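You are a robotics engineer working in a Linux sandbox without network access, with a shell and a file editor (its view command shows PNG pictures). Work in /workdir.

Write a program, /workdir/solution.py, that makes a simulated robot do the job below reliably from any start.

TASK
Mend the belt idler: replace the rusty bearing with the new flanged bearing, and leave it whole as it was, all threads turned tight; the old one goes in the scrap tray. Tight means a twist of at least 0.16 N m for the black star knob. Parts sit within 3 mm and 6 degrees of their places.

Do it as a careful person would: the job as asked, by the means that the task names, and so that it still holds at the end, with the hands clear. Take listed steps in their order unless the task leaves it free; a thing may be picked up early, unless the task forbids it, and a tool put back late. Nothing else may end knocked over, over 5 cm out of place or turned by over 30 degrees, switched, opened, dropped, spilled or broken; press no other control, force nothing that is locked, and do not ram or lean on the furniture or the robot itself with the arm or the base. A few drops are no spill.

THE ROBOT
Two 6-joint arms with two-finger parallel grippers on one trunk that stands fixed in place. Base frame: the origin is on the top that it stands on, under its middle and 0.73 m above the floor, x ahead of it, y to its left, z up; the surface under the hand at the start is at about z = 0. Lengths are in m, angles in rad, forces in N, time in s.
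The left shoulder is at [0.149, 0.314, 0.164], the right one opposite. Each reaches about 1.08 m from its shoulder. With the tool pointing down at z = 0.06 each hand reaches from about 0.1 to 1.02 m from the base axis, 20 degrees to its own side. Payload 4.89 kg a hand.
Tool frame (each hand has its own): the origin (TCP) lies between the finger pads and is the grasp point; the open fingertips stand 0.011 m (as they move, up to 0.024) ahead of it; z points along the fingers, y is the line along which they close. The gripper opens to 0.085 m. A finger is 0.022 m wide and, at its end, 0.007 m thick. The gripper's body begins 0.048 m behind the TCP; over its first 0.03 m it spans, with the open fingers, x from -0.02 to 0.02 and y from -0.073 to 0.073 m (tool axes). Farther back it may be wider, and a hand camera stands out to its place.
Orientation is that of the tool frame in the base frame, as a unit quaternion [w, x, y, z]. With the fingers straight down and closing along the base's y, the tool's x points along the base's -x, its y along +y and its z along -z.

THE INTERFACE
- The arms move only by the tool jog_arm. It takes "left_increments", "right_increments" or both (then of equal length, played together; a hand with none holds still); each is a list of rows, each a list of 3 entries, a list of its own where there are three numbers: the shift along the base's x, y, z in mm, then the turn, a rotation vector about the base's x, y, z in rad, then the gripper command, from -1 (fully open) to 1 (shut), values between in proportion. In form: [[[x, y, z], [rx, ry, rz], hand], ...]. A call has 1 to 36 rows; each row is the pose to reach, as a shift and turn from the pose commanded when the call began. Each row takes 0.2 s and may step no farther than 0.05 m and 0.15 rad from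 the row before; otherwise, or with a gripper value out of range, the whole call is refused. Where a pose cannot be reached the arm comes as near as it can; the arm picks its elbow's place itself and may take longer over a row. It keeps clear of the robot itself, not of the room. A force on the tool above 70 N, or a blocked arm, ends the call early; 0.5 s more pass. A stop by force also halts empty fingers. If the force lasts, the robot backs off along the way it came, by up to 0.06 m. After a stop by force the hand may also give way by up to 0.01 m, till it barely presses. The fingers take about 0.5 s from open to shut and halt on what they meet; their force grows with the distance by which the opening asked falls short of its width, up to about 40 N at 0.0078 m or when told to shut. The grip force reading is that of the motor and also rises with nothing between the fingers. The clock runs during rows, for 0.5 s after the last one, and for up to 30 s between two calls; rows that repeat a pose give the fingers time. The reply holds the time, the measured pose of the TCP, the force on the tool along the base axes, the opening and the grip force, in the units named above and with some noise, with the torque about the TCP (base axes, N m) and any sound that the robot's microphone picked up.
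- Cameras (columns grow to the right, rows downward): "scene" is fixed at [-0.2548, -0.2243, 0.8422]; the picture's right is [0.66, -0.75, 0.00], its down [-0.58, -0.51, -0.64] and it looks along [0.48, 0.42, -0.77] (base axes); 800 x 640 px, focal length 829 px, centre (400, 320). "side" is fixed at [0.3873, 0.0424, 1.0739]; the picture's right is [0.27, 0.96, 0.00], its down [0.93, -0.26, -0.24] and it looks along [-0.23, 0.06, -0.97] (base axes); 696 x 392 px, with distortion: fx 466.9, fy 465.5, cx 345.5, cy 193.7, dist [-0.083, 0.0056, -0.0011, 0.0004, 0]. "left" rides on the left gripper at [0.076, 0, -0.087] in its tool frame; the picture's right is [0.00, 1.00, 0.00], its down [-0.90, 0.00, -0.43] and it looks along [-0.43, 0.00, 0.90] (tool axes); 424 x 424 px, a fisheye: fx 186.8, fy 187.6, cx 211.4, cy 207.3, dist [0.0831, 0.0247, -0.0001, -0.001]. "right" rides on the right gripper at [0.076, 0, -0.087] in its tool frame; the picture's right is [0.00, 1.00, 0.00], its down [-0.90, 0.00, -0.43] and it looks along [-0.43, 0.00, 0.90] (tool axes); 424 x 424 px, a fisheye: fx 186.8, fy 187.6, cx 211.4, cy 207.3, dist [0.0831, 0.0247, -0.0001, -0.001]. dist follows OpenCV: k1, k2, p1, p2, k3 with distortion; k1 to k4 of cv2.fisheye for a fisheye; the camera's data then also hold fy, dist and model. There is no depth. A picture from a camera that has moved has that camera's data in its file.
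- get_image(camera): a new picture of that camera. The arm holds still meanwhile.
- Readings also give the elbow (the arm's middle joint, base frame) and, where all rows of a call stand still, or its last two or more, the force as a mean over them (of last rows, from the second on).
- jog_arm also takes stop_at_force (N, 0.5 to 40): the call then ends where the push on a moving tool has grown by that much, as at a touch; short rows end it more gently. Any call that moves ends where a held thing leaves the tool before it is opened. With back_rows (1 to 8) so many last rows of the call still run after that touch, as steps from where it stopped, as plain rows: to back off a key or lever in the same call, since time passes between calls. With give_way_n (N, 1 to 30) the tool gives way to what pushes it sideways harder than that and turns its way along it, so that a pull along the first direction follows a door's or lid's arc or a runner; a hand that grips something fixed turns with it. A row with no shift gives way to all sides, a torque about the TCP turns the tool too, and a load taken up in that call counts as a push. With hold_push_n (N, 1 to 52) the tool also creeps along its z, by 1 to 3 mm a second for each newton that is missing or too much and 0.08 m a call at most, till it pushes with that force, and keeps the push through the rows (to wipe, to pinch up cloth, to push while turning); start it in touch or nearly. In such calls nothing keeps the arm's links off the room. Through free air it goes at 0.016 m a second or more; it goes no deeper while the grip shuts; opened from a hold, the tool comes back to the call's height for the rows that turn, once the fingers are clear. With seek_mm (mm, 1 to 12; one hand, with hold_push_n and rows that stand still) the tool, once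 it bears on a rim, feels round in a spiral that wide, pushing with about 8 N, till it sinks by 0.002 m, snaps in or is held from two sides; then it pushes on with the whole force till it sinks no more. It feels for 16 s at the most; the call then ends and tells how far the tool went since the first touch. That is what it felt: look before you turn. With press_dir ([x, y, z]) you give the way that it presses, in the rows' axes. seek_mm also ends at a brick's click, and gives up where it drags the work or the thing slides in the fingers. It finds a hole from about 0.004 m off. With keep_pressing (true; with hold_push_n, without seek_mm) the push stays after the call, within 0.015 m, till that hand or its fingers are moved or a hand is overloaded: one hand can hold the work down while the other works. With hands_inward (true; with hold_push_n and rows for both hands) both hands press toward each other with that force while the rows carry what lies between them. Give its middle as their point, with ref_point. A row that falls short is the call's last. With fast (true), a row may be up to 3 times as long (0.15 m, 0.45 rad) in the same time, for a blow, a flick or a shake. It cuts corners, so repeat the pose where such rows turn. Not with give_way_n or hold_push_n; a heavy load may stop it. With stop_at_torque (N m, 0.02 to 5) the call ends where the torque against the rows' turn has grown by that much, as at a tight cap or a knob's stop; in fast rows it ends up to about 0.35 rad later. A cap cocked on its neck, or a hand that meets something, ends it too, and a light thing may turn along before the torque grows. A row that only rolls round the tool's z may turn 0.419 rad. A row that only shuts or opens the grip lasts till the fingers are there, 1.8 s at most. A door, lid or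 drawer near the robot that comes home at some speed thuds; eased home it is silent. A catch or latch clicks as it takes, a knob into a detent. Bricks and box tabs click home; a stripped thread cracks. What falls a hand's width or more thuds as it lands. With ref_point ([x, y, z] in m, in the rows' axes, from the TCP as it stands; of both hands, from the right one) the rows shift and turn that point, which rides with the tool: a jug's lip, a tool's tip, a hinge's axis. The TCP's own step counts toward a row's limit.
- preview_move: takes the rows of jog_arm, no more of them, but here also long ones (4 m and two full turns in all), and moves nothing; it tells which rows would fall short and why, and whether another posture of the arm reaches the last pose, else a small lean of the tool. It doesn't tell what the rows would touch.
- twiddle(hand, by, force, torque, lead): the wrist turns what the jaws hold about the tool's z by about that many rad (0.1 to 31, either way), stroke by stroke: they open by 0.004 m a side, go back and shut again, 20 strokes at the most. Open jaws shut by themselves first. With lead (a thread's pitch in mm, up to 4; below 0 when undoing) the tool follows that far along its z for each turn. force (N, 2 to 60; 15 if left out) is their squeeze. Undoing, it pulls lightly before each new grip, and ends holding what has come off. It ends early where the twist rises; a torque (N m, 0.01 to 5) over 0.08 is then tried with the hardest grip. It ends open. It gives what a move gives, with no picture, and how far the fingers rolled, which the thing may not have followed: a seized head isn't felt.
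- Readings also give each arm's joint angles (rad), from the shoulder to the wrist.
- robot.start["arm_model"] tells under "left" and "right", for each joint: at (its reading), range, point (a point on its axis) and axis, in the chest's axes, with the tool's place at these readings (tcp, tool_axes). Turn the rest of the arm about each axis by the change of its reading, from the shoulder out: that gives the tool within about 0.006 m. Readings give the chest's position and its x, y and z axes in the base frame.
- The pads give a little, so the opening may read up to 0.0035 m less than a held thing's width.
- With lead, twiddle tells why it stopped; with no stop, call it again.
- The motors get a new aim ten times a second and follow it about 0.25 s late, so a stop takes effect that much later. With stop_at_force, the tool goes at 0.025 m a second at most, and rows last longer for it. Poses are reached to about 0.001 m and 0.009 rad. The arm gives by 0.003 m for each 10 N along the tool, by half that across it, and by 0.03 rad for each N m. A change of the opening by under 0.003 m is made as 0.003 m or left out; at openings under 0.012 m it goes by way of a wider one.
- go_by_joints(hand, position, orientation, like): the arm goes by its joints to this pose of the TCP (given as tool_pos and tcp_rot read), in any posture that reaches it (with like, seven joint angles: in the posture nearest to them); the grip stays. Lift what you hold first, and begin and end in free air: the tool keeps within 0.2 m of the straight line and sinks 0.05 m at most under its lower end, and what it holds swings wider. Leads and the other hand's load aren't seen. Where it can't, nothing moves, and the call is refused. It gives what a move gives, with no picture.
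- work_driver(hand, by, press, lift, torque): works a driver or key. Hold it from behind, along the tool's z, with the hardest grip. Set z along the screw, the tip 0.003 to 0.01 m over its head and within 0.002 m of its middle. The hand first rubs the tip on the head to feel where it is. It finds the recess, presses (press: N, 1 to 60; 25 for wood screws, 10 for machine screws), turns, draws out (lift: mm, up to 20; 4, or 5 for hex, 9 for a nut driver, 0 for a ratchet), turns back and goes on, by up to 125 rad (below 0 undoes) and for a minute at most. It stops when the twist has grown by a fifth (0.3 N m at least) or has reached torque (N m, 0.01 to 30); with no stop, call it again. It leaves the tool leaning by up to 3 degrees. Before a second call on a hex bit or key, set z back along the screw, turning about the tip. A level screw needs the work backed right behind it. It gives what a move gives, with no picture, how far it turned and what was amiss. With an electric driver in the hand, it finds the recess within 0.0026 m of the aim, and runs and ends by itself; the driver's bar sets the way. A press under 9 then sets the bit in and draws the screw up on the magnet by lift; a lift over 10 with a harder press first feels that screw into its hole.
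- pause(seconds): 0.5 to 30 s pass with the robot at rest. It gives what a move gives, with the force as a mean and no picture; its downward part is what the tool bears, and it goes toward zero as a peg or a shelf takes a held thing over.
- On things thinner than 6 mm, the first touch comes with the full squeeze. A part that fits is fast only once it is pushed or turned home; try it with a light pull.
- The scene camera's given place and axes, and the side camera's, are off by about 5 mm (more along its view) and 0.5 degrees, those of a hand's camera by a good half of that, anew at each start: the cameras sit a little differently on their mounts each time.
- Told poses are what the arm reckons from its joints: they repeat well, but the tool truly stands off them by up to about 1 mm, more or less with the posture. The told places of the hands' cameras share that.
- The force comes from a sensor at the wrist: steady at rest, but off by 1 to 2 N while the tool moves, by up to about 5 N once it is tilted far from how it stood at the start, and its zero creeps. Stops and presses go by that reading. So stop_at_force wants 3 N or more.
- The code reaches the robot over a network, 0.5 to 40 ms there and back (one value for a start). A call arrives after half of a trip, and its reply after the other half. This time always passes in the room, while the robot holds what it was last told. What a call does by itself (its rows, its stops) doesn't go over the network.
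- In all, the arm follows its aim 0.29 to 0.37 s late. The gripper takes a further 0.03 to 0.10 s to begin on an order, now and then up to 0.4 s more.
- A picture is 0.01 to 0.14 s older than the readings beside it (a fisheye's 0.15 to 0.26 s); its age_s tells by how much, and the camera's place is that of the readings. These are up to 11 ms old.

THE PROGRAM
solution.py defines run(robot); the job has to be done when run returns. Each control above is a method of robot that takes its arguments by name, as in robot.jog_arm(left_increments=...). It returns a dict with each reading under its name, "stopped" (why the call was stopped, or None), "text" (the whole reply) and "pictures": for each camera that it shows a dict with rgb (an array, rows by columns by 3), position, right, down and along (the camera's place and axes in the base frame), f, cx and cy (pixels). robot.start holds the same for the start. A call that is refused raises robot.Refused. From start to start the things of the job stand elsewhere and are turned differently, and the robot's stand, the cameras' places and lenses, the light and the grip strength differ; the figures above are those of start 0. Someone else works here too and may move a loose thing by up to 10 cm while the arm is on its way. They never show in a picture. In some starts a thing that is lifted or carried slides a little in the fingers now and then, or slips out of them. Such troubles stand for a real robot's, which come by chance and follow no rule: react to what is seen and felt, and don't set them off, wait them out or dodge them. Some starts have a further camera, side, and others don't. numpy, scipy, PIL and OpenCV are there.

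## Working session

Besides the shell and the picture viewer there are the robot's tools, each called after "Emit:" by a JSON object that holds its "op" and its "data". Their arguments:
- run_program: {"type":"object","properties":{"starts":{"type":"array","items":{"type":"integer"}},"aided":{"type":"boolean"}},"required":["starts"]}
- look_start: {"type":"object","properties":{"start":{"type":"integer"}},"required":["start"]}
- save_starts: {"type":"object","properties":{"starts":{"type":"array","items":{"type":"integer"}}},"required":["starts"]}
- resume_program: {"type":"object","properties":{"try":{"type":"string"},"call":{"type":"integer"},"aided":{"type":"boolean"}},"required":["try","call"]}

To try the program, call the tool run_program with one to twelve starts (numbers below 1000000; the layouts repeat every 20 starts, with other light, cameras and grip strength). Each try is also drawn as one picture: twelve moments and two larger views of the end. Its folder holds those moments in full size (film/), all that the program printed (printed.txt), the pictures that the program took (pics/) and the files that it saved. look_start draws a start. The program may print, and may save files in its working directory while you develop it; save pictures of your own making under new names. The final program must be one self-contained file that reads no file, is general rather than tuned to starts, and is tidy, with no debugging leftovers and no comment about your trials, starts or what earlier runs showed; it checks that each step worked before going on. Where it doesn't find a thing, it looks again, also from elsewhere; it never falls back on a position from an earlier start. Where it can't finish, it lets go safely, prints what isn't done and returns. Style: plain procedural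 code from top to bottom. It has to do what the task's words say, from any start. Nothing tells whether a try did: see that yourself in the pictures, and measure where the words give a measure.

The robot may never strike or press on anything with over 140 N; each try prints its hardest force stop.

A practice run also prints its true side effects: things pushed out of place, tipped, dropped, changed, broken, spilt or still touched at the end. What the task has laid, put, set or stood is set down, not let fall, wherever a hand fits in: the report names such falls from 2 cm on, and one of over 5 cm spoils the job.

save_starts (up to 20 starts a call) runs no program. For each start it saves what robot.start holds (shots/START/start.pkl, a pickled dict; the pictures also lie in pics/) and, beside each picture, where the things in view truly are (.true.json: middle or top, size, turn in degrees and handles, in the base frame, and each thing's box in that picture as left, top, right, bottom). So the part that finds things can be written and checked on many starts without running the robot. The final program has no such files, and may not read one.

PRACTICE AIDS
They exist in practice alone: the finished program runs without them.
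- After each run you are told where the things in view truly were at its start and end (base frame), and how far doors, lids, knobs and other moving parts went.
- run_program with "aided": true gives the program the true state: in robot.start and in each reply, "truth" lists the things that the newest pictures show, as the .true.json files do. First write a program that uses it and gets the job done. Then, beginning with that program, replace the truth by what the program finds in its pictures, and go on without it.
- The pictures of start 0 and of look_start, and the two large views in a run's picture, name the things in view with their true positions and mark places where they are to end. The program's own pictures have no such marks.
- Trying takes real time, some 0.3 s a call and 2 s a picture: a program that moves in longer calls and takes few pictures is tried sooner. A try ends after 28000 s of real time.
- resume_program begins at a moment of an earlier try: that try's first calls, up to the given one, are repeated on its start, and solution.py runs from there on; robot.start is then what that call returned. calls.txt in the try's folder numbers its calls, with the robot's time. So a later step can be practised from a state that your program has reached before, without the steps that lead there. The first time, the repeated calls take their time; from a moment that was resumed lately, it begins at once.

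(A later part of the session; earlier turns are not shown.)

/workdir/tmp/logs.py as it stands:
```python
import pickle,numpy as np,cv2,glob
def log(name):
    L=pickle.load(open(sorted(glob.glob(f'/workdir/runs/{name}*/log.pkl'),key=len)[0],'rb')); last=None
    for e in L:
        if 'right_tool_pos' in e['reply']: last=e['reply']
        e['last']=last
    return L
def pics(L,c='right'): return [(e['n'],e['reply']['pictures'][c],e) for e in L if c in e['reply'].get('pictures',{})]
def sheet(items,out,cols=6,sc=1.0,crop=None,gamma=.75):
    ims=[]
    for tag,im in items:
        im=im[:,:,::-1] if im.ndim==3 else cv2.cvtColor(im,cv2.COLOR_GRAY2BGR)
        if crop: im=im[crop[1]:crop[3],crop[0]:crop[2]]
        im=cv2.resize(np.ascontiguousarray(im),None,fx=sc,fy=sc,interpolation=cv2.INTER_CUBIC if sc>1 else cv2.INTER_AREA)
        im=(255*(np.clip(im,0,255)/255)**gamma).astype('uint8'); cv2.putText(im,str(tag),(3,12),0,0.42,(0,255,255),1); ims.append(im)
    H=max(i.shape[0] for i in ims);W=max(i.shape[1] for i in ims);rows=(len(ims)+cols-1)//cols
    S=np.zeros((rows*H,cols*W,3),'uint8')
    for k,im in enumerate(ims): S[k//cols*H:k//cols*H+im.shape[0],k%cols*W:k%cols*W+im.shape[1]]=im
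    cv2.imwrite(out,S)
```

Emit:
{"op": "run_program", "data": {"starts": [152,153,154,155,156,157,158,159,160,161,162,163], "aided": true}}

```text
start 152: the program ran to its end; ended at 1494 s after 670 calls; force stops 0; side effects: idler collar was dropped, not set down; idler roller was dropped, not set down; picture: runs/021_start152/film.png
truly, at the start (base frame, m): flanged bearing middle [0.283, 0.008, 0.01], turned 45.0 degrees; idler drum middle [0.235, 0.115, 0.073], turned -90.0 degrees; flanged bearing middle [0.235, 0.115, 0.098], turned -90.0 degrees; thrust collar middle [0.235, 0.115, 0.114], turned -90.0 degrees; black star knob middle [0.235, 0.115, 0.132], turned -90.0 degrees; rusty bearing middle [0.235, 0.115, 0.048], turned -90.0 degrees; scrap tray top [0.174, -0.164, 0.004], turned -62.0 degrees; idler leaflet middle [0.504, 0.074, 0.133], turned -96.0 degrees; carton leaflet middle [0.836, 0.285, 0.133], turned 90.0 degrees
truly, at the end (base frame, m): flanged bearing middle [0.235, 0.115, 0.048], turned 32.0 degrees; idler drum middle [0.235, 0.115, 0.073], turned -59.0 degrees; flanged bearing middle [0.235, 0.115, 0.098], turned -90.0 degrees; thrust collar middle [0.235, 0.115, 0.114], turned -166.0 degrees; black star knob middle [0.235, 0.115, 0.132], turned 45.0 degrees; rusty bearing middle [0.173, -0.164, 0.014], turned 30.0 degrees; scrap tray top [0.174, -0.164, 0.004], turned -62.0 degrees; idler leaflet middle [0.507, 0.073, 0.133], turned -96.0 degrees; scrap tray middle [0.174, -0.164, 0.015], turned -62.0 degrees
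forced 6 setbacks 13
The idler is mended, and the rusty bearing is in the scrap tray.

start 153: the program ran to its end; ended at 836 s after 378 calls; force stops 0; side effects: none; picture: runs/021_start153/film.png
truly, at the start (base frame, m): flanged bearing middle [0.284, -0.006, 0.01], turned -147.0 degrees; idler drum middle [0.235, 0.115, 0.073], turned -90.0 degrees; flanged bearing middle [0.235, 0.115, 0.098], turned -90.0 degrees; thrust collar middle [0.235, 0.115, 0.114], turned -90.0 degrees; black star knob middle [0.235, 0.115, 0.132], turned -90.0 degrees; rusty bearing middle [0.235, 0.115, 0.048], turned -90.0 degrees; scrap tray top [0.281, -0.206, 0.004], turned -106.0 degrees; idler leaflet middle [0.54, 0.129, 0.133], turned -94.0 degrees; carton leaflet middle [0.836, 0.285, 0.133], turned 90.0 degrees; scrap tray middle [0.281, -0.206, 0.015], turned -106.0 degrees
truly, at the end (base frame, m): flanged bearing middle [0.235, 0.115, 0.048], turned -148.0 degrees; brass spacer middle [0.199, 0.084, 0.015], turned 86.0 degrees; idler drum middle [0.42, -0.279, 0.025], turned -90.0 degrees; flanged bearing middle [0.441, -0.159, 0.01], turned -151.0 degrees; thrust collar middle [0.358, 0.08, 0.006], turned -91.0 degrees; black star knob middle [0.36, 0.18, 0.012], turned 32.0 degrees; rusty bearing middle [0.28, -0.212, 0.014], turned -89.0 degrees; scrap tray top [0.281, -0.206, 0.004], turned -106.0 degrees; idler leaflet middle [0.54, 0.129, 0.133], turned -94.0 degrees; scrap tray middle [0.281, -0.206, 0.015], turned -106.0 degrees
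forced 4 setbacks 8
Not finished: the spacer cannot be reached. Still to do: fit the spacer; fit the drum; fit the upper bearing;

start 154: the program ran to its end; ended at 1566 s after 728 calls; force stops 0; side effects: idler bearing old was dropped, not set down; picture: runs/021_start154/film.png
truly, at the start (base frame, m): flanged bearing middle [0.254, -0.034, 0.01], turned 91.0 degrees; idler drum middle [0.235, 0.115, 0.073], turned -90.0 degrees; flanged bearing middle [0.235, 0.115, 0.098], turned -90.0 degrees; thrust collar middle [0.235, 0.115, 0.114], turned -90.0 degrees; black star knob middle [0.235, 0.115, 0.132], turned -90.0 degrees; rusty bearing middle [0.235, 0.115, 0.048], turned -90.0 degrees; scrap tray top [0.194, -0.241, 0.004], turned -61.0 degrees; idler leaflet middle [0.573, 0.246, 0.133], turned -82.0 degrees
truly, at the end (base frame, m): flanged bearing middle [0.235, 0.115, 0.048], turned 90.0 degrees; idler drum middle [0.235, 0.115, 0.073], turned 152.0 degrees; flanged bearing middle [0.235, 0.115, 0.098], turned -90.0 degrees; thrust collar middle [0.235, 0.115, 0.114], turned -66.0 degrees; black star knob middle [0.235, 0.115, 0.132], turned 15.0 degrees; rusty bearing middle [0.193, -0.242, 0.014], turned 120.0 degrees; scrap tray top [0.194, -0.241, 0.004], turned -61.0 degrees; idler leaflet middle [0.573, 0.246, 0.133], turned -82.0 degrees; scrap tray middle [0.194, -0.241, 0.015], turned -61.0 degrees
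forced 5 setbacks 13
The idler is mended, and the rusty bearing is in the scrap tray.

start 155: the program ran to its end; ended at 423 s after 133 calls; force stops 0; side effects: none; picture: runs/021_start155/film.png
truly, at the start (base frame, m): flanged bearing middle [0.342, 0.111, 0.01], turned -141.0 degrees; idler drum middle [0.235, 0.115, 0.073], turned -90.0 degrees; flanged bearing middle [0.235, 0.115, 0.098], turned -90.0 degrees; thrust collar middle [0.235, 0.115, 0.114], turned -90.0 degrees; black star knob middle [0.235, 0.115, 0.132], turned -90.0 degrees; scrap tray top [0.166, -0.193, 0.004], turned -114.0 degrees; idler leaflet middle [0.543, 0.086, 0.133], turned -106.0 degrees
truly, at the end (base frame, m): flanged bearing middle [0.342, 0.111, 0.01], turned -141.0 degrees; idler drum middle [0.235, 0.115, 0.073], turned -90.0 degrees; flanged bearing middle [0.235, 0.115, 0.098], turned -90.0 degrees; thrust collar middle [0.235, 0.115, 0.114], turned -90.0 degrees; black star knob middle [0.058, 0.028, 0.015], turned -150.0 degrees; scrap tray top [0.166, -0.193, 0.004], turned -114.0 degrees; idler leaflet middle [0.543, 0.086, 0.133], turned -106.0 degrees; scrap tray middle [0.166, -0.193, 0.015], turned -114.0 degrees
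forced 1 setbacks 2
Not finished: the star knob cannot be reached. Still to do: take off the star knob; take off the thrust collar

start 156: the program ran to its end; ended at 2328 s after 1280 calls; force stops 0; side effects: idler collar was dropped, not set down; idler roller was dropped, not set down; idler bearing old was dropped, not set down; idler bearing top was dropped, not set down; picture: runs/021_start156/film.png
truly, at the start (base frame, m): flanged bearing middle [0.016, -0.123, 0.01], turned 57.0 degrees; idler drum middle [0.235, 0.015, 0.073], turned -90.0 degrees; flanged bearing middle [0.235, 0.015, 0.098], turned -90.0 degrees; thrust collar middle [0.235, 0.015, 0.114], turned -90.0 degrees; black star knob middle [0.235, 0.015, 0.132], turned -90.0 degrees; rusty bearing middle [0.235, 0.015, 0.048], turned -90.0 degrees; scrap tray top [0.247, -0.347, 0.004], turned -71.0 degrees; idler leaflet middle [0.454, 0.123, 0.133], turned -93.0 degrees
truly, at the end (base frame, m): flanged bearing middle [0.235, 0.015, 0.048], turned 46.0 degrees; idler drum middle [0.235, 0.015, 0.073], turned -171.0 degrees; flanged bearing middle [0.235, 0.015, 0.098], turned -104.0 degrees; thrust collar middle [0.235, 0.015, 0.114], turned 151.0 degrees; black star knob middle [0.38, -0.199, 0.015], turned 120.0 degrees; rusty bearing middle [0.248, -0.339, 0.014], turned -171.0 degrees; scrap tray top [0.247, -0.347, 0.004], turned -71.0 degrees; scrap tray middle [0.247, -0.347, 0.015], turned -71.0 degrees; idler leaflet middle [0.466, 0.124, 0.133], turned -91.0 degrees
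forced 8 setbacks 14
Not finished: the star knob cannot be brought to its place. Still to do: screw the star knob tight.

start 157: the program ran to its end; ended at 1917 s after 943 calls; force stops 0; side effects: idler bearing old was dropped, not set down; idler bearing top was dropped, not set down; idler roller was dropped, not set down; idler bearing new was dropped, not set down; idler collar was dropped, not set down; picture: runs/021_start157/film.png
truly, at the start (base frame, m): flanged bearing middle [0.169, -0.093, 0.01], turned 56.0 degrees; idler drum middle [0.235, 0.115, 0.073], turned -90.0 degrees; flanged bearing middle [0.235, 0.115, 0.098], turned -90.0 degrees; thrust collar middle [0.235, 0.115, 0.114], turned -90.0 degrees; black star knob middle [0.235, 0.115, 0.132], turned -90.0 degrees; rusty bearing middle [0.235, 0.115, 0.048], turned -90.0 degrees; scrap tray top [0.325, -0.227, 0.004], turned -114.0 degrees; idler leaflet middle [0.561, 0.219, 0.133], turned -95.0 degrees; carton leaflet middle [0.836, 0.285, 0.133], turned 90.0 degrees; scrap tray middle [0.325, -0.227, 0.015], turned -114.0 degrees
truly, at the end (base frame, m): flanged bearing middle [0.235, 0.115, 0.048], turned 67.0 degrees; idler drum middle [0.235, 0.115, 0.073], turned -88.0 degrees; flanged bearing middle [0.235, 0.115, 0.098], turned -86.0 degrees; thrust collar middle [0.235, 0.115, 0.114], turned 65.0 degrees; black star knob middle [0.235, 0.115, 0.132], turned 14.0 degrees; rusty bearing middle [0.328, -0.234, 0.014], turned 42.0 degrees; scrap tray top [0.325, -0.227, 0.004], turned -114.0 degrees; idler leaflet middle [0.561, 0.219, 0.133], turned -95.0 degrees; scrap tray middle [0.325, -0.227, 0.015], turned -114.0 degrees
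forced 9 setbacks 16
The idler is mended, and the rusty bearing is in the scrap tray.

start 158: the program ran to its end; ended at 1546 s after 778 calls; force stops 0; side effects: idler bearing new on the floor; idler roller was dropped, not set down; idler bearing new was dropped, not set down; idler collar was dropped, not set down; idler bearing top was dropped, not set down; picture: runs/021_start158/film.png
truly, at the start (base frame, m): flanged bearing middle [0.12, 0.148, 0.01], turned 115.0 degrees; idler drum middle [0.235, 0.115, 0.073], turned -90.0 degrees; flanged bearing middle [0.235, 0.115, 0.098], turned -90.0 degrees; thrust collar middle [0.235, 0.115, 0.114], turned -90.0 degrees; black star knob middle [0.235, 0.115, 0.132], turned -90.0 degrees; rusty bearing middle [0.235, 0.115, 0.048], turned -90.0 degrees; scrap tray top [0.148, -0.046, 0.004], turned 7.0 degrees; idler leaflet middle [0.511, 0.035, 0.133], turned -103.0 degrees
truly, at the end (base frame, m): flanged bearing middle [-2.043, 0.451, -0.72], turned -42.0 degrees; brass spacer middle [0.339, 0.12, 0.015], turned -135.0 degrees; idler drum middle [0.54, -0.32, 0.025], turned -75.0 degrees; flanged bearing middle [0.315, 0.173, 0.01], turned -89.0 degrees; thrust collar middle [0.3, 0.0, 0.006], turned -67.0 degrees; black star knob middle [0.399, -0.28, 0.015], turned -180.0 degrees; rusty bearing middle [0.142, -0.046, 0.014], turned -90.0 degrees; scrap tray top [0.148, -0.046, 0.004], turned 7.0 degrees; idler leaflet middle [0.511, 0.035, 0.133], turned -103.0 degrees
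forced 5 setbacks 11
Not finished: the new bearing cannot be reached. Still to do: fit the new bearing; fit the spacer; fit the dru

start 159: the program ran to its end; ended at 1934 s after 982 calls; force stops 0; side effects: idler bearing old was dropped, not set down; idler roller was dropped, not set down; idler bearing new was dropped, not set down; idler collar was dropped, not set down; picture: runs/021_start159/film.png
truly, at the start (base frame, m): flanged bearing middle [0.239, 0.035, 0.01], turned 138.0 degrees; idler drum middle [0.135, 0.065, 0.073], turned -90.0 degrees; flanged bearing middle [0.135, 0.065, 0.098], turned -90.0 degrees; thrust collar middle [0.135, 0.065, 0.114], turned -90.0 degrees; black star knob middle [0.135, 0.065, 0.132], turned -90.0 degrees; scrap tray top [0.218, -0.167, 0.004], turned -81.0 degrees; idler leaflet middle [0.455, 0.159, 0.133], turned -85.0 degrees; carton leaflet middle [0.736, 0.235, 0.133], turned 90.0 degrees
truly, at the end (base frame, m): flanged bearing middle [0.622, -0.161, 0.01], turned 91.0 degrees; brass spacer middle [0.399, -0.275, 0.01], turned -75.0 degrees; idler drum middle [0.479, -0.16, 0.025], turned -91.0 degrees; flanged bearing middle [0.36, -0.16, 0.01], turned -90.0 degrees; thrust collar middle [0.259, 0.24, 0.006], turned -91.0 degrees; black star knob middle [0.26, 0.14, 0.012], turned 29.0 degrees; rusty bearing middle [0.214, -0.174, 0.014], turned 15.0 degrees; scrap tray top [0.218, -0.167, 0.004], turned -81.0 degrees; label feeder middle [0.889, -0.105, 0.038], turned 90.0 degrees; shipping label middle [0.915, -0.105, 0.075], turned 90.0 degrees; idler leaflet middle [0.455, 0.159, 0.133], turned -85.0 degrees; carton leaflet middle [0.736, 0.235, 0.133], turned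 90.0 degrees
truly, parts that move: brown carton left top flap turns from 90 (shut) to 0 (open) degrees: 0 at the start, 0 to 0 on the way, 0 at the end; brown carton front top flap turns from 90 (shut) to 0 (open) degrees: 0 at the start, 0 to 0 on the way, 0 at the end
forced 5 setbacks 10
Not finished: the new bearing cannot be brought to its place. Still to do: fit the new bearing; fit the spacer

start 160: the program ran to its end; ended at 351 s after 85 calls; force stops 0; side effects: none; picture: runs/021_start160/film.png
truly, at the start (base frame, m): flanged bearing middle [0.112, 0.167, 0.01], turned 8.0 degrees; idler drum middle [0.235, 0.115, 0.073], turned -90.0 degrees; flanged bearing middle [0.235, 0.115, 0.098], turned -90.0 degrees; thrust collar middle [0.235, 0.115, 0.114], turned -90.0 degrees; black star knob middle [0.235, 0.115, 0.132], turned -90.0 degrees; rusty bearing middle [0.235, 0.115, 0.048], turned -90.0 degrees; scrap tray top [0.159, -0.082, 0.004], turned 158.0 degrees; idler leaflet middle [0.541, 0.063, 0.133], turned -100.0 degrees; scrap tray middle [0.159, -0.082, 0.015], turned 158.0 degrees
truly, at the end (base frame, m): flanged bearing middle [0.11, 0.166, 0.01], turned 7.0 degrees; idler drum middle [0.235, 0.115, 0.073], turned -90.0 degrees; flanged bearing middle [0.235, 0.115, 0.098], turned -90.0 degrees; thrust collar middle [0.235, 0.115, 0.114], turned -90.0 degrees; black star knob middle [0.147, 0.153, 0.014], turned 130.0 degrees; rusty bearing middle [0.235, 0.115, 0.048], turned -90.0 degrees; scrap tray top [0.159, -0.082, 0.004], turned 158.0 degrees; scrap tray middle [0.159, -0.082, 0.015], turned 158.0 degrees; idler leaflet middle [0.541, 0.063, 0.133], turned -100.0 degrees
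forced 1 setbacks 1
Not finished: the star knob cannot be reached. Still to do: take off the star knob; take off the thrust collar

start 161: the program ran to its end; ended at 1534 s after 704 calls; force stops 0; side effects: none; picture: runs/021_start161/film.png
truly, at the start (base frame, m): flanged bearing middle [0.188, -0.117, 0.01], turned 76.0 degrees; idler drum middle [0.185, 0.015, 0.073], turned -90.0 degrees; flanged bearing middle [0.185, 0.015, 0.098], turned -90.0 degrees; thrust collar middle [0.185, 0.015, 0.114], turned -90.0 degrees; black star knob middle [0.185, 0.015, 0.132], turned -90.0 degrees; rusty bearing middle [0.185, 0.015, 0.048], turned -90.0 degrees; scrap tray top [0.353, -0.188, 0.004], turned -122.0 degrees; idler leaflet middle [0.49, 0.145, 0.133], turned -89.0 degrees
truly, at the end (base frame, m): flanged bearing middle [0.185, 0.015, 0.048], turned 84.0 degrees; idler drum middle [0.185, 0.015, 0.073], turned -96.0 degrees; flanged bearing middle [0.185, 0.015, 0.098], turned -90.0 degrees; thrust collar middle [0.185, 0.015, 0.114], turned 166.0 degrees; black star knob middle [0.185, 0.015, 0.132], turned 75.0 degrees; rusty bearing middle [0.354, -0.194, 0.014], turned -122.0 degrees; scrap tray top [0.353, -0.188, 0.004], turned -122.0 degrees; scrap tray middle [0.353, -0.188, 0.015], turned -122.0 degrees; idler leaflet middle [0.49, 0.145, 0.133], turned -89.0 degrees
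forced 6 setbacks 15
The idler is mended, and the rusty bearing is in the scrap tray.

start 162: the program ran to its end; ended at 448 s after 138 calls; force stops 0; side effects: none; picture: runs/021_start162/film.png
truly, at the start (base frame, m): flanged bearing middle [0.317, 0.058, 0.01], turned 16.0 degrees; idler drum middle [0.235, 0.115, 0.073], turned -90.0 degrees; flanged bearing middle [0.235, 0.115, 0.098], turned -90.0 degrees; thrust collar middle [0.235, 0.115, 0.114], turned -90.0 degrees; black star knob middle [0.235, 0.115, 0.132], turned -90.0 degrees; rusty bearing middle [0.235, 0.115, 0.048], turned -90.0 degrees; scrap tray top [0.282, -0.143, 0.004], turned 11.0 degrees; idler leaflet middle [0.584, 0.078, 0.133], turned -88.0 degrees; scrap tray middle [0.282, -0.143, 0.015], turned 11.0 degrees; carton leaflet middle [0.836, 0.285, 0.133], turned 90.0 degrees
truly, at the end (base frame, m): flanged bearing middle [0.317, 0.058, 0.01], turned 16.0 degrees; idler drum middle [0.235, 0.115, 0.073], turned -90.0 degrees; flanged bearing middle [0.235, 0.115, 0.098], turned -90.0 degrees; thrust collar middle [0.235, 0.115, 0.114], turned -90.0 degrees; black star knob middle [0.169, 0.205, 0.015], turned 81.0 degrees; rusty bearing middle [0.235, 0.115, 0.048], turned -90.0 degrees; scrap tray top [0.282, -0.143, 0.004], turned 11.0 degrees; idler leaflet middle [0.584, 0.078, 0.133], turned -88.0 degrees; scrap tray middle [0.282, -0.143, 0.015], turned 11.0 degrees
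forced 1 setbacks 2
Not finished: the star knob cannot be reached. Still to do: take off the star knob; take off the thrust collar

start 163: the program ran to its end; ended at 1474 s after 659 calls; force stops 0; side effects: none; picture: runs/021_start163/film.png
truly, at the start (base frame, m): flanged bearing middle [0.322, -0.016, 0.01], turned 101.0 degrees; idler drum middle [0.285, 0.065, 0.073], turned -90.0 degrees; flanged bearing middle [0.285, 0.065, 0.098], turned -90.0 degrees; thrust collar middle [0.285, 0.065, 0.114], turned -90.0 degrees; black star knob middle [0.285, 0.065, 0.132], turned -90.0 degrees; scrap tray top [0.295, -0.244, 0.004], turned -109.0 degrees; idler leaflet middle [0.595, 0.012, 0.133], turned -100.0 degrees; scrap tray middle [0.295, -0.244, 0.015], turned -109.0 degrees
truly, at the end (base frame, m): flanged bearing middle [0.285, 0.065, 0.048], turned 31.0 degrees; idler drum middle [0.285, 0.065, 0.073], turned -96.0 degrees; flanged bearing middle [0.285, 0.065, 0.098], turned 0.0 degrees; thrust collar middle [0.285, 0.065, 0.114], turned -90.0 degrees; black star knob middle [0.285, 0.065, 0.132], turned 74.0 degrees; rusty bearing middle [0.296, -0.25, 0.014], turned -95.0 degrees; scrap tray top [0.295, -0.244, 0.004], turned -109.0 degrees; idler leaflet middle [0.595, 0.012, 0.133], turned -100.0 degrees; scrap tray middle [0.295, -0.244, 0.015], turned -109.0 degrees
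forced 6 setbacks 9
The idler is mended, and the rusty bearing is in the scrap tray.
```

```bash
cd /workdir; for s in 153 155 160 162; do echo "== $s"; tail -n 14 runs/021_start$s/dev.txt | cut -c1-230; done
```

```text
== 153
Setback: the spacer has slipped out of the fingers; trying again.
setback #305 t725 [224.2, 63.4, 200.3, 3.67, -0.0] F [-0.9, -0.9, -0.5] gap 0.0341 
  stand [0.22 0.06 0.  ] 2 [0.200 0.083 0.015 u-0.10 t0 s0.70] [0.198 0.101 0.014 u1.71 t111 s0.33] [0.198 0.083 0.025 u0.44 t87 s0.27] [0.241 0.217 0.042 u-0.02 t85 s0.08]
  inspect 4 [0.199 0.083 0.015 u0.01 t0 s0.69] [0.205 0.085 0.030 u0.32 t83 s0.20] [0.205 0.085 0.030 u0.32 t83 s0.20]
  choose [0.195, 0.076, 0.03, 1.047, -0.5] -0.004
  regrip [0.199 0.083 0.015 u0.01 t0 s0.69] swing 0.0 width 0.018
touched #342 t786 [195.2, 75.2, 36.9, 1.05, -0.51] F [-1.8, -1.5, 0.2] gap 0.0341 stopped in row 10 the force on the tool change
Setback: the spacer is not free to be gripped; trying again.
setback #342 t786 [195.2, 75.2, 36.9, 1.05, -0.51] F [-1.8, -1.5, 0.2] gap 0.0341 stopped in row 10 the force on the tool change
  choose [0.235, 0.114, 0.175, 1.045, 0.0] 0.138
  on axle? [0.235 0.114 0.076 u0.00 t0 s0.08]
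  stand [0.2  0.08 0.  ] 2 [0.199 0.083 0.015 u-0.24 t0 s0.64] [0.199 0.083 0.015 u0.78 t0 s0.64] [0.204 0.085 0.029 u0.41 t85 s0.25] [0.200 0.083 0.010 u1.21 t93 s0.22]
  inspect 4 [0.199 0.083 0.015 u0.18 t0 s0.67] [0.200 0.084 0.029 u0.49 t97 s0.19] [0.201 0.085 0.028 u0.69 t93 s0.18]
Not finished: the spacer cannot be reached. Still to do: fit the spacer; fit the drum; fit the upper bearing; fit the thrust collar; screw the star knob tight.
== 155
held up #49 t288 [236.3, 84.2, 199.4, 3.39, 0.01] F [0.2, -0.3, 0.0] gap 0.0 stopped in row 1 the held thing left the tool
heard: thud
Setback: the hand was held up on its way; trying again.
setback #49 t288 [236.3, 84.2, 199.4, 3.39, 0.01] F [0.2, -0.3, 0.0] gap 0.0 stopped in row 1 the held thing left the tool
Setback: the star knob has slipped out of the fingers; trying again.
setback #51 t290 [236.3, 84.2, 199.3, 3.39, 0.01] F [0.4, -0.3, -0.3] gap 0.046 
  choose [0.236, 0.116, 0.175, 3.386, 0.0] 0.139
  on axle? [0.236 0.116 0.129 u0.17 t0 s0.01]
  stand [0.24 0.08 0.  ] 2 [0.234 0.189 0.030 u4.35 t55 s0.23] [0.234 0.190 0.025 u4.21 t45 s0.23] [0.235 0.183 0.040 u4.30 t76 s0.20] [0.239 0.188 0.036 u5.32 t69 s0.19]
  inspect 4 [0.231 0.200 0.036 u3.05 t53 s0.07] [0.231 0.200 0.036 u3.04 t53 s0.07] [0.242 0.197 0.035 u0.63 t49 s0.06]
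  inspect 4 [0.245 0.075 0.015 u1.57 t64 s0.08] [0.229 0.079 0.016 u1.11 t58 s0.07] [0.232 0.083 0.035 u1.44 t55 s0.07]
  stand [0.3 0.  0. ] 2 [0.342 0.116 0.026 u4.66 t89 s0.27] [0.328 0.122 0.018 u2.45 t95 s0.16] [0.189 0.124 0.020 u5.47 t65 s0.16] [0.209 0.134 0.038 u5.01 t60 s0.15]
  inspect 4 [0.332 0.115 0.016 u5.93 t69 s0.21] [0.335 0.116 0.016 u5.68 t69 s0.19] [0.348 0.104 0.015 u2.21 t75 s0.16]
Not finished: the star knob cannot be reached. Still to do: take off the star knob; take off the thrust collar; take off the upper bearing; take off the drum; take off the spacer; put the rusty bearing in the scrap tray; fit the n
== 160
grip star knob #42 t83 [235.0, 115.4, 149.7, 1.57, -0.01] F [-0.3, -0.7, 3.2] gap 0.0294 
unscrew #43 t158 [234.1, 114.5, 153.5, 3.68, -0.01] F [0.1, -0.7, 0.6] gap 0.0448 
unscrew #44 t222 [235.0, 114.9, 155.8, 3.67, 0.01] F [-0.1, -0.1, 0.5] gap 0.0448 
unscrew #45 t284 [234.7, 115.1, 163.6, 3.68, -0.0] F [0.2, 0.2, -0.4] gap 0.0294 it has come off iis still held
drawn #46 t286 [234.7, 115.2, 166.6, 3.68, -0.0] F [0.8, 0.0, -0.8] gap 0.0294 
FORCED drop of ('star knob', 'put_aside') [0.235 0.115 0.201] # 47
lifted #47 t289 [234.7, 115.2, 200.8, 3.68, -0.0] F [0.2, -0.4, -0.3] gap 0.0 stopped in row 1 the held thing left the tool
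Setback: the star knob has slipped out of the fingers; trying again.
setback #48 t290 [234.7, 115.2, 200.8, 3.68, -0.0] F [0.3, -0.4, -0.2] gap 0.0461 
  choose [0.235, 0.115, 0.175, 3.68, 0.0] 0.131
  on axle? [0.235 0.115 0.139 u0.00 t0 s0.01]
  stand [0.23 0.12 0.  ] 2 [0.149 0.153 0.014 u1.49 t61 s0.51] [0.149 0.153 0.014 u1.49 t61 s0.51] [0.148 0.151 0.015 u1.53 t69 s0.38] [0.239 0.167 0.039 u5.07 t49 s0.18]
  inspect 4 [0.147 0.153 0.014 u1.49 t58 s0.38] [0.148 0.151 0.015 u1.57 t72 s0.30] [0.148 0.164 0.011 u0.45 t0 s0.13]
Not finished: the star knob cannot be reached. Still to do: take off the star knob; take off the thrust collar; take off the upper bearing; take off the drum; take off the spacer; put the rusty bearing in the scrap tray; fit the n
== 162
  choose [0.22, 0.0, 0.029, 3.665, 0.0] 0.029
FORCED drop of ('star knob', 'put_aside') [0.22 0.   0.2 ] # 49
held up #49 t295 [220.0, 0.4, 199.5, 3.66, 0.0] F [0.6, 0.1, 0.1] gap 0.0 stopped in row 1 the held thing left the tool
heard: thud
Setback: the hand was held up on its way; trying again.
setback #49 t295 [220.0, 0.4, 199.5, 3.66, 0.0] F [0.6, 0.1, 0.1] gap 0.0 stopped in row 1 the held thing left the tool
Setback: the star knob has slipped out of the fingers; trying again.
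setback #51 t297 [220.0, 0.4, 199.5, 3.66, 0.0] F [0.5, 0.1, 0.1] gap 0.0456 
  stand [0.22 0.   0.  ] 2 [0.318 0.070 0.016 u1.59 t96 s0.25] [0.336 0.061 0.021 u-0.07 t69 s0.18] [0.318 0.078 0.018 u1.70 t62 s0.14] [0.216 -0.111 0.027 u3.22 t61 s0.10]
  inspect 4 [0.310 0.058 0.022 u0.37 t81 s0.18] [0.320 0.064 0.018 u4.22 t69 s0.18] [0.309 0.064 0.016 u5.58 t77 s0.13]
  inspect 4 [0.324 0.048 0.016 u2.21 t75 s0.14] [0.319 0.048 0.023 u4.95 t93 s0.08] [0.327 0.060 0.017 u0.07 t90 s0.07]
  stand [0.3 0.  0. ] 2 [0.335 0.060 0.015 u0.01 t84 s0.19] [0.190 0.126 0.015 u0.57 t49 s0.16] [0.208 0.127 0.034 u-0.20 t0 s0.13] [0.189 0.124 0.018 u0.71 t75 s0.13]
  inspect 4 [0.319 0.053 0.020 u2.08 t70 s0.22] [0.318 0.067 0.017 u4.61 t100 s0.10] [0.318 0.074 0.016 u4.72 t92 s0.07]
Not finished: the star knob cannot be reached. Still to do: take off the star knob; take off the thrust collar; take off the upper bearing; take off the drum; take off the spacer; put the rusty bearing in the scrap tray; fit the n
```

```bash
cd /workdir && export OMP_NUM_THREADS=1; python tmp/drop.py 021 | cut -c1-200
```

```text
== 021_start152
(star knob, put_aside) [0.34  0.2   0.199] # 50 -> #53 [0.365, 0.241, 0.015]t90 #106 [0.399, -0.259, 0.012]t0 | stands 1 regrips 1 0 
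(thrust collar, put_aside) [0.319 0.184 0.2  ] # 142 -> #145 [0.39, 0.166, 0.006]t0 #197 [0.34, 0.201, 0.006]t0 | stands 1 regrips 0 0 
(drum, put_aside) [0.235 0.115 0.2  ] # 240 -> #242 [0.235, 0.115, 0.073]t0 #265 [0.519, -0.24, 0.025]t0 | stands 0 regrips 0 0 
(spacer, put_aside) [0.305 0.119 0.2  ] # 278 -> #281 [0.286, 0.114, 0.015]t0 #328 [0.459, -0.359, 0.015]t0 | stands 1 regrips 1 0 
(drum, slide_on) [ 0.518 -0.24   0.34 ] # 432 -> #435 [0.54, -0.21, 0.025]t0 #470 [0.54, -0.278, 0.025]t0 | stands 1 regrips 1 0 
(thrust collar, slide_on) [0.236 0.115 0.199] # 544 -> #547 [0.401, 0.167, 0.006]t0 #599 [0.235, 0.115, 0.154]t0 | stands 2 regrips 0 (1, 'tar knob is not where it was') 
== 021_start153
(star knob, put_aside) [0.36 0.18 0.2 ] # 49 -> #52 [0.32, 0.16, 0.012]t0 #102 [0.36, 0.18, 0.012]t0 | stands 1 regrips 0 0 
(thrust collar, put_aside) [0.36 0.08 0.11] # 115 -> #118 [0.374, 0.08, 0.006]t0 #169 [0.358, 0.08, 0.006]t0 | stands 1 regrips 0 0 
(rusty bearing, put_in_tray) [0.231 0.116 0.2  ] # 236 -> #238 [0.235, 0.115, 0.048]t0 #261 [0.28, -0.212, 0.074]t0 | stands 0 regrips 0 0 
(spacer, slide_on) [0.224 0.063 0.2  ] # 303 -> #306 [0.199, 0.084, 0.015]t180 | stands 2 regrips 1 (1, 'er is not free to be gripped') FAIL
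== 021_start154
(star knob, put_aside) [0.36 0.12 0.2 ] # 50 -> #53 [0.348, 0.121, 0.012]t0 #102 [0.36, 0.119, 0.012]t0 | stands 2 regrips 0 0 
(upper bearing, put_aside) [0.36 0.22 0.2 ] # 182 -> #185 [0.254, -0.034, 0.01]t0 [0.335, 0.196, 0.01]t180 #237 [0.254, -0.034, 0.01]t0 [0.362, 0.219, 0.01]t180 | stands 1 regrips 0 0 
(spacer, put_aside) [0.338 0.029 0.2  ] # 283 -> #286 [0.282, 0.069, 0.01]t90 | stands 1 regrips 1 0 
(rusty bearing, put_in_tray) [ 0.198 -0.24   0.11 ] # 375 -> #378 [0.194, -0.242, 0.014]t0 #427 [0.194, -0.243, 0.075]t0 | stands 1 regrips 0 0 
(drum, slide_on) [0.235 0.117 0.2  ] # 491 -> #494 [0.378, -0.095, 0.025]t180 #653 [0.235, 0.115, 0.173]t180 | stands 3 regrips 0 0 
== 021_start155
(star knob, put_aside) [0.236 0.084 0.199] # 49 -> #52 [0.058, 0.028, 0.015]t90 | stands 2 regrips 0 0 FAIL
== 021_start156
(thrust collar, put_aside) [ 0.28  -0.06   0.199] # 67 -> #70 [0.29, -0.087, 0.006]t180 #120 [0.339, -0.16, 0.006]t180 | stands 1 regrips 0 0 
(upper bearing, put_aside) [0.244 0.097 0.2  ] # 132 -> #135 [0.016, -0.123, 0.01]t0 [0.23, 0.1, 0.037]t15 #182 [0.016, -0.123, 0.01]t0 [0.507, -0.21, 0.01]t180 | stands 2 regrips 1 0 
(drum, put_aside) [0.246 0.124 0.2  ] # 247 -> #250 [0.298, 0.066, 0.028]t91 #300 [0.439, -0.337, 0.025]t180 | stands 1 regrips 1 0 
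(rusty bearing, put_in_tray) [ 0.248 -0.262  0.2  ] # 354 -> #357 [0.239, -0.218, 0.01]t180 #409 [0.248, -0.34, 0.071]t179 | stands 1 regrips 1 0 
(spacer, slide_on) [0.24 0.24 0.2 ] # 491 -> #493 [0.242, 0.234, 0.015]t0 #540 [0.234, 0.016, 0.163]t0 | stands 1 regrips 0 0 
(upper bearing, slide_on) [ 0.281 -0.023  0.27 ] # 580 -> #583 [0.235, 0.015, 0.048]t0 [0.321, -0.055, 0.01]t180 #628 [0.235, 0.015, 0.048]t0 [0.236, 0.015, 0.158]t180 | stands 1 regrips 0 0 
(thrust collar, slide_on) [ 0.34  -0.161  0.07 ] # 646 -> #648 [0.339, -0.161, 0.006]t180 #695 [0.235, 0.015, 0.154]t179 | stands 1 regrips 0 0 
(star knob, screw_on) [0.235 0.015 0.2  ] # 714 -> #717 [0.126, -0.036, 0.015]t90 #771 [0.38, -0.2, 0.015]t90 | stands 1 regrips 12 0 FAIL
== 021_start157
(thrust collar, put_aside) [0.31  0.118 0.2  ] # 68 -> #71 [0.306, 0.116, 0.015]t90 #118 [0.48, -0.102, 0.006]t0 | stands 1 regrips 1 0 
(upper bearing, put_aside) [0.235 0.114 0.2  ] # 155 -> #157 [0.169, -0.093, 0.01]t0 [0.235, 0.115, 0.098]t180 | stands 0 regrips 0 0 
(spacer, put_aside) [0.36 0.22 0.11] # 212 -> | stands 1 regrips 1 0 
(rusty bearing, put_in_tray) [ 0.316 -0.179  0.2  ] # 306 -> | stands 1 regrips 1 0 
(new bearing, slide_on) [0.199 0.011 0.2  ] # 407 -> | stands 1 regrips 1 0 
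(spacer, slide_on) [0.359 0.24  0.185] # 475 -> | stands 1 regrips 2 0 
(drum, slide_on) [0.28  0.048 0.2  ] # 637 -> | stands 1 regrips 0 0 
(upper bearing, slide_on) [0.285 0.116 0.2  ] # 706 -> #709 [0.235, 0.115, 0.048]t0 [0.31, 0.107, 0.01]t180 #756 [0.235, 0.115, 0.048]t0 [0.235, 0.114, 0.158]t180 | stands 2 regrips 0 (1, 't collar is
(star knob, screw_on) [ 0.24  -0.002  0.157] # 833 -> #835 [0.384, 0.06, 0.015]t90 #888 [0.239, -0.02, 0.012]t0 | stands 1 regrips 1 0 
== 021_start158
(star knob, put_aside) [ 0.3  -0.    0.11] # 51 -> #54 [0.08, 0.06, 0.012]t180 #176 [0.399, -0.28, 0.015]t90 | stands 6 regrips 1 0 
(thrust collar, put_aside) [0.274 0.046 0.2  ] # 212 -> #215 [0.358, -0.081, 0.006]t0 #268 [0.3, 0.0, 0.006]t0 | stands 1 regrips 0 0 
(upper bearing, put_aside) [0.36 0.24 0.11] # 282 -> #285 [0.12, 0.148, 0.01]t0 [0.352, 0.234, 0.01]t180 #337 [0.12, 0.148, 0.01]t0 [0.361, 0.239, 0.01]t180 | stands 1 regrips 0 0 
(drum, put_aside) [0.327 0.12  0.2  ] # 350 -> #353 [0.307, 0.112, 0.025]t0 #403 [0.54, -0.32, 0.025]t0 | stands 1 regrips 1 0 
(new bearing, slide_on) [0.234 0.112 0.2  ] # 481 -> #484 [-1.983, 0.416, -0.708]t90 [0.361, 0.239, 0.01]t180 #490 [-2.043, 0.451, -0.72]t180 [0.361, 0.239, 0.01]t180 | stands 7 regrips 1 (1, 'g is no
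== 021_start159
(thrust collar, put_aside) [0.26 0.24 0.11] # 70 -> #73 [0.261, 0.24, 0.006]t0 #123 [0.259, 0.24, 0.006]t0 | stands 1 regrips 0 0 
(drum, put_aside) [ 0.308 -0.048  0.201] # 153 -> #156 [0.277, -0.013, 0.025]t0 #208 [0.479, -0.16, 0.025]t0 | stands 1 regrips 0 0 
(spacer, put_aside) [ 0.2   -0.041  0.132] # 222 -> #225 [0.061, -0.05, 0.01]t90 #279 [0.399, -0.275, 0.01]t90 | stands 1 regrips 1 0 
(rusty bearing, put_in_tray) [ 0.218 -0.173  0.11 ] # 316 -> #319 [0.214, -0.175, 0.014]t0 #371 [0.214, -0.174, 0.074]t0 | stands 1 regrips 0 0 
(new bearing, slide_on) [0.138 0.067 0.2  ] # 390 -> #393 [0.206, 0.052, 0.022]t90 [0.36, -0.16, 0.01]t180 #445 [0.602, -0.177, 0.01]t180 [0.36, -0.16, 0.01]t180 | stands 2 regrips 12 0 FAIL
== 021_start160
(star knob, put_aside) [0.235 0.115 0.201] # 47 -> #49 [0.147, 0.153, 0.014]t55 | stands 1 regrips 0 0 FAIL
== 021_start161
(star knob, put_aside) [0.3  0.06 0.2 ] # 51 -> #54 [0.374, 0.183, 0.012]t0 #103 [0.521, -0.24, 0.012]t0 | stands 1 regrips 1 0 
(thrust collar, put_aside) [0.228 0.017 0.2  ] # 157 -> #160 [0.356, 0.105, 0.006]t0 #211 [0.291, 0.002, 0.011]t13 | stands 2 regrips 0 0 
(upper bearing, put_aside) [0.184 0.015 0.2  ] # 274 -> #276 [0.188, -0.117, 0.01]t0 [0.185, 0.015, 0.098]t180 #298 [0.188, -0.117, 0.01]t0 [0.299, 0.121, 0.01]t180 | stands 0 regrips 0 0 
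(drum, put_aside) [0.26 0.26 0.11] # 311 -> #314 [0.259, 0.261, 0.025]t0 #366 [0.26, 0.259, 0.025]t0 | stands 1 regrips 0 0 
(spacer, put_aside) [ 0.23  -0.042  0.2  ] # 379 -> #382 [0.222, -0.03, 0.015]t0 #428 [0.461, -0.34, 0.015]t0 | stands 1 regrips 1 0 
(rusty bearing, put_in_tray) [ 0.29  -0.116  0.2  ] # 464 -> #467 [0.256, -0.089, 0.01]t0 #517 [0.354, -0.194, 0.075]t0 | stands 2 regrips 0 (1, ' bearing is not where it was') 
== 021_start162
(star knob, put_aside) [0.22 0.   0.2 ] # 49 -> #52 [0.169, 0.205, 0.015]t90 | stands 2 regrips 0 0 FAIL
== 021_start163
(star knob, put_aside) [0.285 0.065 0.2  ] # 45 -> #47 [0.285, 0.065, 0.14]t0 #73 [0.423, 0.081, 0.012]t0 | stands 0 regrips 0 0 
(drum, put_aside) [0.285 0.065 0.2  ] # 119 -> #121 [0.285, 0.065, 0.073]t0 #143 [0.42, 0.199, 0.025]t0 | stands 0 regrips 0 0 
(spacer, put_aside) [ 0.4   -0.06   0.132] # 156 -> #159 [0.399, -0.06, 0.015]t0 | stands 1 regrips 0 0 
(rusty bearing, put_in_tray) [ 0.285 -0.047  0.2  ] # 224 -> #227 [0.285, -0.005, 0.015]t15 #269 [0.294, -0.249, 0.076]t15 | stands 1 regrips 1 0 
(new bearing, slide_on) [ 0.325 -0.019  0.186] # 312 -> #314 [0.313, -0.028, 0.01]t180 [0.16, 0.14, 0.01]t180 #362 [0.459, -0.304, 0.022]t90 [0.16, 0.14, 0.01]t180 | stands 1 regrips 2 0 
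(upper bearing, slide_on) [0.159 0.14  0.172] # 502 -> #504 [0.285, 0.065, 0.048]t0 [0.201, 0.197, 0.01]t180 #551 [0.285, 0.065, 0.048]t0 [0.197, 0.205, 0.01]t180 | stands 2 regrips 0 0 
```

```bash
cd /workdir && for s in 156 159; do echo "== $s"; n=$(grep -n FORCED runs/021_start$s/dev.txt | tail -1 | cut -d: -f1); sed -n "$n,$((n+42))p" runs/021_start$s/dev.txt | cut -c1-190; done
```

```text
== 156
FORCED drop of ('star knob', 'screw_on') [0.235 0.015 0.2  ] # 714
held up #714 t1365 [235.2, 14.6, 199.8, 2.36, -0.0] F [1.7, 1.2, 0.9] gap 0.0 stopped in row 1 the held thing left the tool
heard: thud
Setback: the hand was held up on its way; trying again.
setback #714 t1365 [235.2, 14.6, 199.8, 2.36, -0.0] F [1.7, 1.2, 0.9] gap 0.0 stopped in row 1 the held thing left the tool
Setback: the star knob has slipped out of the fingers; trying again.
setback #716 t1366 [235.2, 14.6, 199.8, 2.36, -0.0] F [1.6, 1.3, 1.0] gap 0.0464 
  choose [0.235, 0.015, 0.175, 2.353, 0.0] 0.139
  on axle? [0.235 0.015 0.139 u0.79 t0 s0.00]
  stand [0.24 0.01 0.  ] 2 [0.127 -0.035 0.015 u0.39 t90 s0.38] [0.233 0.074 0.029 u4.05 t48 s0.19] [0.234 0.070 0.038 u4.02 t54 s0.19] [0.234 -0.055 0.014 u2.06 t55 s0.15]
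  inspect 4 [0.126 -0.036 0.015 u0.43 t90 s0.35] [0.126 -0.036 0.015 u0.43 t90 s0.35] [0.119 -0.040 0.012 u-0.24 t180 s0.13]
  choose [0.13, -0.034, 0.031, 0.434, 0.0] 0.037
  regrip [0.126 -0.036 0.015 u0.43 t90 s0.35] swing 0.0 width 0.03
grip star knob #762 t1445 [130.2, -33.2, 31.6, 0.44, -0.01] F [1.5, 1.4, 1.1] gap 0.0344 
lifted #763 t1449 [129.8, -33.8, 199.8, 0.44, -0.01] F [1.3, 1.5, 0.5] gap 0.0344 
  choose [0.384, -0.198, 0.031, 0.524, 0.0] 0.042
set star knob 0.3 #768 t1460 [384.6, -197.8, 31.6, 0.53, -0.0] F [1.4, 1.4, 1.8] gap 0.0344 stopped in row 12 the force on the tool change
  stands [10.9  0.3  0. ] 0.18
  inspect 4 [0.381 -0.201 0.015 u0.51 t90 s0.37] [0.381 -0.201 0.015 u0.51 t90 s0.36] [0.374 -0.207 0.012 u0.95 t180 s0.13]
  choose [0.381, -0.201, 0.032, 2.079, 0.0] 0.046
  regrip [0.381 -0.201 0.015 u0.51 t90 s0.37] swing 0.0 width 0.023
grip star knob #807 t1525 [381.0, -200.8, 31.9, 2.08, -0.0] F [1.7, 1.0, 1.4] gap 0.0232 
lifted #808 t1528 [380.8, -200.5, 199.4, 2.08, 0.0] F [1.4, 1.7, 0.5] gap 0.0232 
  choose [0.38, -0.2, 0.032, 2.094, 0.0] 0.045
set star knob 0.1 #812 t1537 [379.8, -200.1, 31.9, 2.09, -0.0] F [2.1, 1.6, 1.5] gap 0.0232 stopped in row 13 the force on the tool change
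  stands [ 1.3 -1.2  0. ] 0.14
  inspect 4 [0.379 -0.199 0.015 u0.58 t90 s0.33] [0.373 -0.204 0.012 u-0.29 t180 s0.14] [0.383 -0.195 0.014 u0.53 t55 s0.11]
  choose [0.379, -0.199, 0.032, -0.992, 0.0] 0.044
  regrip [0.379 -0.199 0.015 u0.58 t90 s0.33] swing 0.0 width 0.023
grip star knob #850 t1599 [380.0, -198.8, 31.4, -0.99, -0.0] F [1.2, 1.1, 1.3] gap 0.0232 
lifted #851 t1602 [379.7, -198.9, 200.3, -0.99, -0.0] F [1.0, 1.0, 0.8] gap 0.0232 
  choose [0.38, -0.2, 0.032, -1.047, 0.0] 0.045
set star knob -0.3 #856 t1612 [380.4, -199.8, 31.5, -1.05, -0.0] F [1.7, 1.6, 1.7] gap 0.0232 stopped in row 13 the force on the tool change
  stands [-7.8  7.4  0. ] 0.19
  inspect 4 [0.381 -0.202 0.015 u0.47 t90 s0.34] [0.381 -0.201 0.015 u0.51 t90 s0.33] [0.373 -0.205 0.012 u0.48 t180 s0.12]
  choose [0.381, -0.202, 0.032, 2.045, 0.0] 0.047
  regrip [0.381 -0.202 0.015 u0.47 t90 s0.34] swing 0.0 width 0.023
grip star knob #894 t1673 [380.9, -201.6, 31.4, 2.05, 0.0] F [1.4, 1.6, 1.7] gap 0.0232 
lifted #895 t1677 [381.2, -201.9, 200.1, 2.05, 0.0] F [1.8, 1.8, 1.1] gap 0.0232 
  choose [0.38, -0.2, 0.032, 2.094, 0.0] 0.045
set star knob -0.4 #899 t1685 [380.2, -200.1, 31.4, 2.1, -0.0] F [2.0, 1.4, 2.1] gap 0.0232 stopped in row 13 the force on the tool change
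  stands [ 1.  -0.2  0. ] 0.14
  inspect 4 [0.379 -0.198 0.015 u0.56 t90 s0.35] [0.379 -0.198 0.015 u0.56 t90 s0.35] [0.372 -0.203 0.012 u-0.34 t180 s0.12]
== 159
FORCED drop of ('new bearing', 'slide_on') [0.138 0.067 0.2  ] # 390
held up #390 t841 [138.5, 66.8, 200.2, 0.52, 0.51] F [0.7, 0.2, -0.4] gap 0.0 stopped in row 1 the held thing left the tool
heard: thud
Setback: the hand was held up on its way; trying again.
setback #390 t841 [138.5, 66.8, 200.2, 0.52, 0.51] F [0.7, 0.2, -0.4] gap 0.0 stopped in row 1 the held thing left the tool
Setback: the new bearing has slipped out of the fingers; trying again.
setback #392 t842 [138.5, 66.9, 200.1, 0.52, 0.51] F [1.0, 0.3, -0.5] gap 0.0584 
  choose [0.135, 0.064, 0.175, 0.518, 0.0] 0.131
  on axle? [0.135 0.064 0.053 u0.00 t0 s0.01]
  stand [0.14 0.07 0.  ] 2 [0.207 0.050 0.021 u3.96 t90 s0.27] [0.111 0.151 0.039 u-0.05 t96 s0.24] [0.111 0.156 0.033 u-0.08 t96 s0.24] [0.161 0.117 0.041 u3.19 t95 s0.21]
  inspect 4 [0.206 0.051 0.021 u3.98 t90 s0.28] [0.178 0.063 0.023 u0.00 t96 s0.11] [0.178 0.063 0.023 u0.00 t96 s0.11]
  choose [0.209, 0.049, 0.037, 2.413, -0.25] 0.005
  regrip [0.206 0.051 0.021 u3.98 t90 s0.28] swing 0.0 width 0.02
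grip new bearing #435 t913 [209.5, 49.0, 37.5, 2.41, -0.24] F [0.8, -0.6, 1.0] gap 0.02 
lifted #436 t916 [208.7, 49.0, 200.2, 2.41, -0.25] F [1.5, -0.5, -2.0] gap 0.02 
  choose [0.623, -0.163, 0.037, 2.356, -0.25] 0.073
set new bearing 0.2 #442 t931 [622.9, -162.9, 37.6, 2.35, -0.25] F [1.1, 0.6, 0.6] gap 0.02 stopped in row 12 the force on the tool change
  stands [-12.5 -13.    0. ] 0.07
  inspect 4 [0.602 -0.178 0.010 u0.40 t180 s0.66] [0.602 -0.178 0.010 u-0.06 t180 s0.66] [0.602 -0.178 0.010 u0.45 t0 s0.53]
  choose [0.602, -0.191, 0.023, -1.571, 1.05] 0.031
  regrip [0.602 -0.178 0.010 u0.40 t180 s0.66] swing -1.57 width 0.042
grip new bearing #480 t996 [601.3, -190.4, 23.2, -1.57, 1.05] F [1.8, -2.0, 2.1] gap 0.0439 
lifted #481 t1000 [601.0, -190.7, 200.3, -1.57, 1.05] F [1.5, -1.4, 0.3] gap 0.0439 
  choose [0.617, -0.173, 0.034, 1.309, -0.521] 0.033
set new bearing 1.5 #487 t1016 [616.3, -173.0, 35.4, 1.31, -0.52] F [0.8, -1.4, 1.6] gap 0.0439 stopped in row 12 the force on the tool change
  stands [-2.8 -4.8  0. ] 0.07
  inspect 4 [0.619 -0.164 0.021 u1.35 t90 s0.27] [0.619 -0.164 0.021 u1.35 t90 s0.27] [0.611 -0.138 0.021 u3.14 t90 s0.09]
  choose [0.618, -0.168, 0.036, -1.795, 0.0] 0.029
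  regrip [0.619 -0.164 0.021 u1.35 t90 s0.27] swing 0.0 width 0.042
grip new bearing #524 t1079 [618.1, -169.0, 34.9, -1.79, 0.0] F [-0.8, -0.7, 0.5] gap 0.0439 
lifted #525 t1083 [617.7, -169.1, 200.5, -1.79, 0.0] F [0.0, -0.6, -2.2] gap 0.0439 
  choose [0.619, -0.165, 0.036, -1.833, 0.0] 0.033
set new bearing -0.7 #529 t1091 [618.9, -164.8, 35.2, -1.83, 0.0] F [0.0, -0.8, 1.4] gap 0.0439 stopped in row 12 the force on the tool change
  stands [11.4 11.6  0. ] 0.01
  inspect 4 [0.631 -0.179 0.021 u0.00 t90 s0.11] [0.631 -0.179 0.021 u0.00 t90 s0.11] [0.631 -0.166 0.021 u-0.02 t90 s0.10]
  stand [ 0.62 -0.16  0.02] 2 [0.635 -0.116 0.010 u0.46 t180 s0.64] [0.635 -0.116 0.010 u0.46 t180 s0.64] [0.636 -0.117 0.010 u0.39 t0 s0.63] [0.636 -0.117 0.010 u0.55 t0 s0.63]
  inspect 2 [0.635 -0.116 0.010 u0.82 t180 s0.71] [0.635 -0.116 0.010 u0.90 t0 s0.55] [0.630 -0.117 0.019 u3.22 t125 s0.43]
  choose [0.642, -0.116, 0.028, 3.142, -0.5] 0.025
  regrip [0.635 -0.116 0.010 u0.82 t180 s0.71] swing 1.57 width 0.042
grip new bearing #591 t1203 [642.0, -116.8, 28.3, 3.14, -0.5] F [0.8, -0.2, 1.3] gap 0.0437 
lifted #592 t1207 [641.6, -117.0, 199.6, 3.14, -0.5] F [0.5, -0.5, -1.7] gap 0.0437 
  choose [0.633, -0.173, 0.028, -0.785, 1.071] 0.034
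set new bearing 1.0 #598 t1225 [632.6, -172.9, 29.1, -0.79, 1.07] F [1.6, -0.5, 2.5] gap 0.0437 stopped in row 13 the force on the tool change
```

```bash
cd /workdir && export OMP_NUM_THREADS=1; cat wrap.py | head -40; cat > tmp/leaf.py <<'P'
import sys; sys.path.insert(0,'/workdir/tmp')
import logs, numpy as np
for nm in sys.argv[1:]:
    L=logs.log(nm); last={}
    for e in L:
        for t in e['reply'].get('truth',[]) or []:
            if t['name'] in('idler leaflet','scrap tray') and 'middle' in t:
                m=np.array(t['middle']); k=t['name']
                if k in last and np.abs(m-last[k][1]).max()>0.0015: print(nm,k,last[k][0],'->',e['n'],m-last[k][1])
                last[k]=(e['n'],m)
P
python tmp/leaf.py 021_start156 021_start152
```

```text
"""dev only: records every call, picture and truth of a try"""
import pickle, sys, numpy as np, traceback
class Wrap:
    def __init__(s,robot):
        s._r=robot; s.start=robot.start; s.Refused=robot.Refused; s.log=[]; s.truth=robot.start.get('truth'); s.n=0
        s.log.append(dict(n=0,call='start',args={},where='',reply=robot.start))
    def __getattr__(s,name):
        f=getattr(s._r,name)
        def call(**k):
            where='>'.join(fr.name for fr in traceback.extract_stack()[:-1] if fr.filename.endswith('prog.py'))
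            r=f(**k); s.n+=1
            if r.get('truth'): s.truth=r['truth']
            s.log.append(dict(n=s.n,call=name,args=k,where=where,reply=r))
            return r
        return call
    def save(s):
        pickle.dump(s.log,open('log.pkl','wb'))
```

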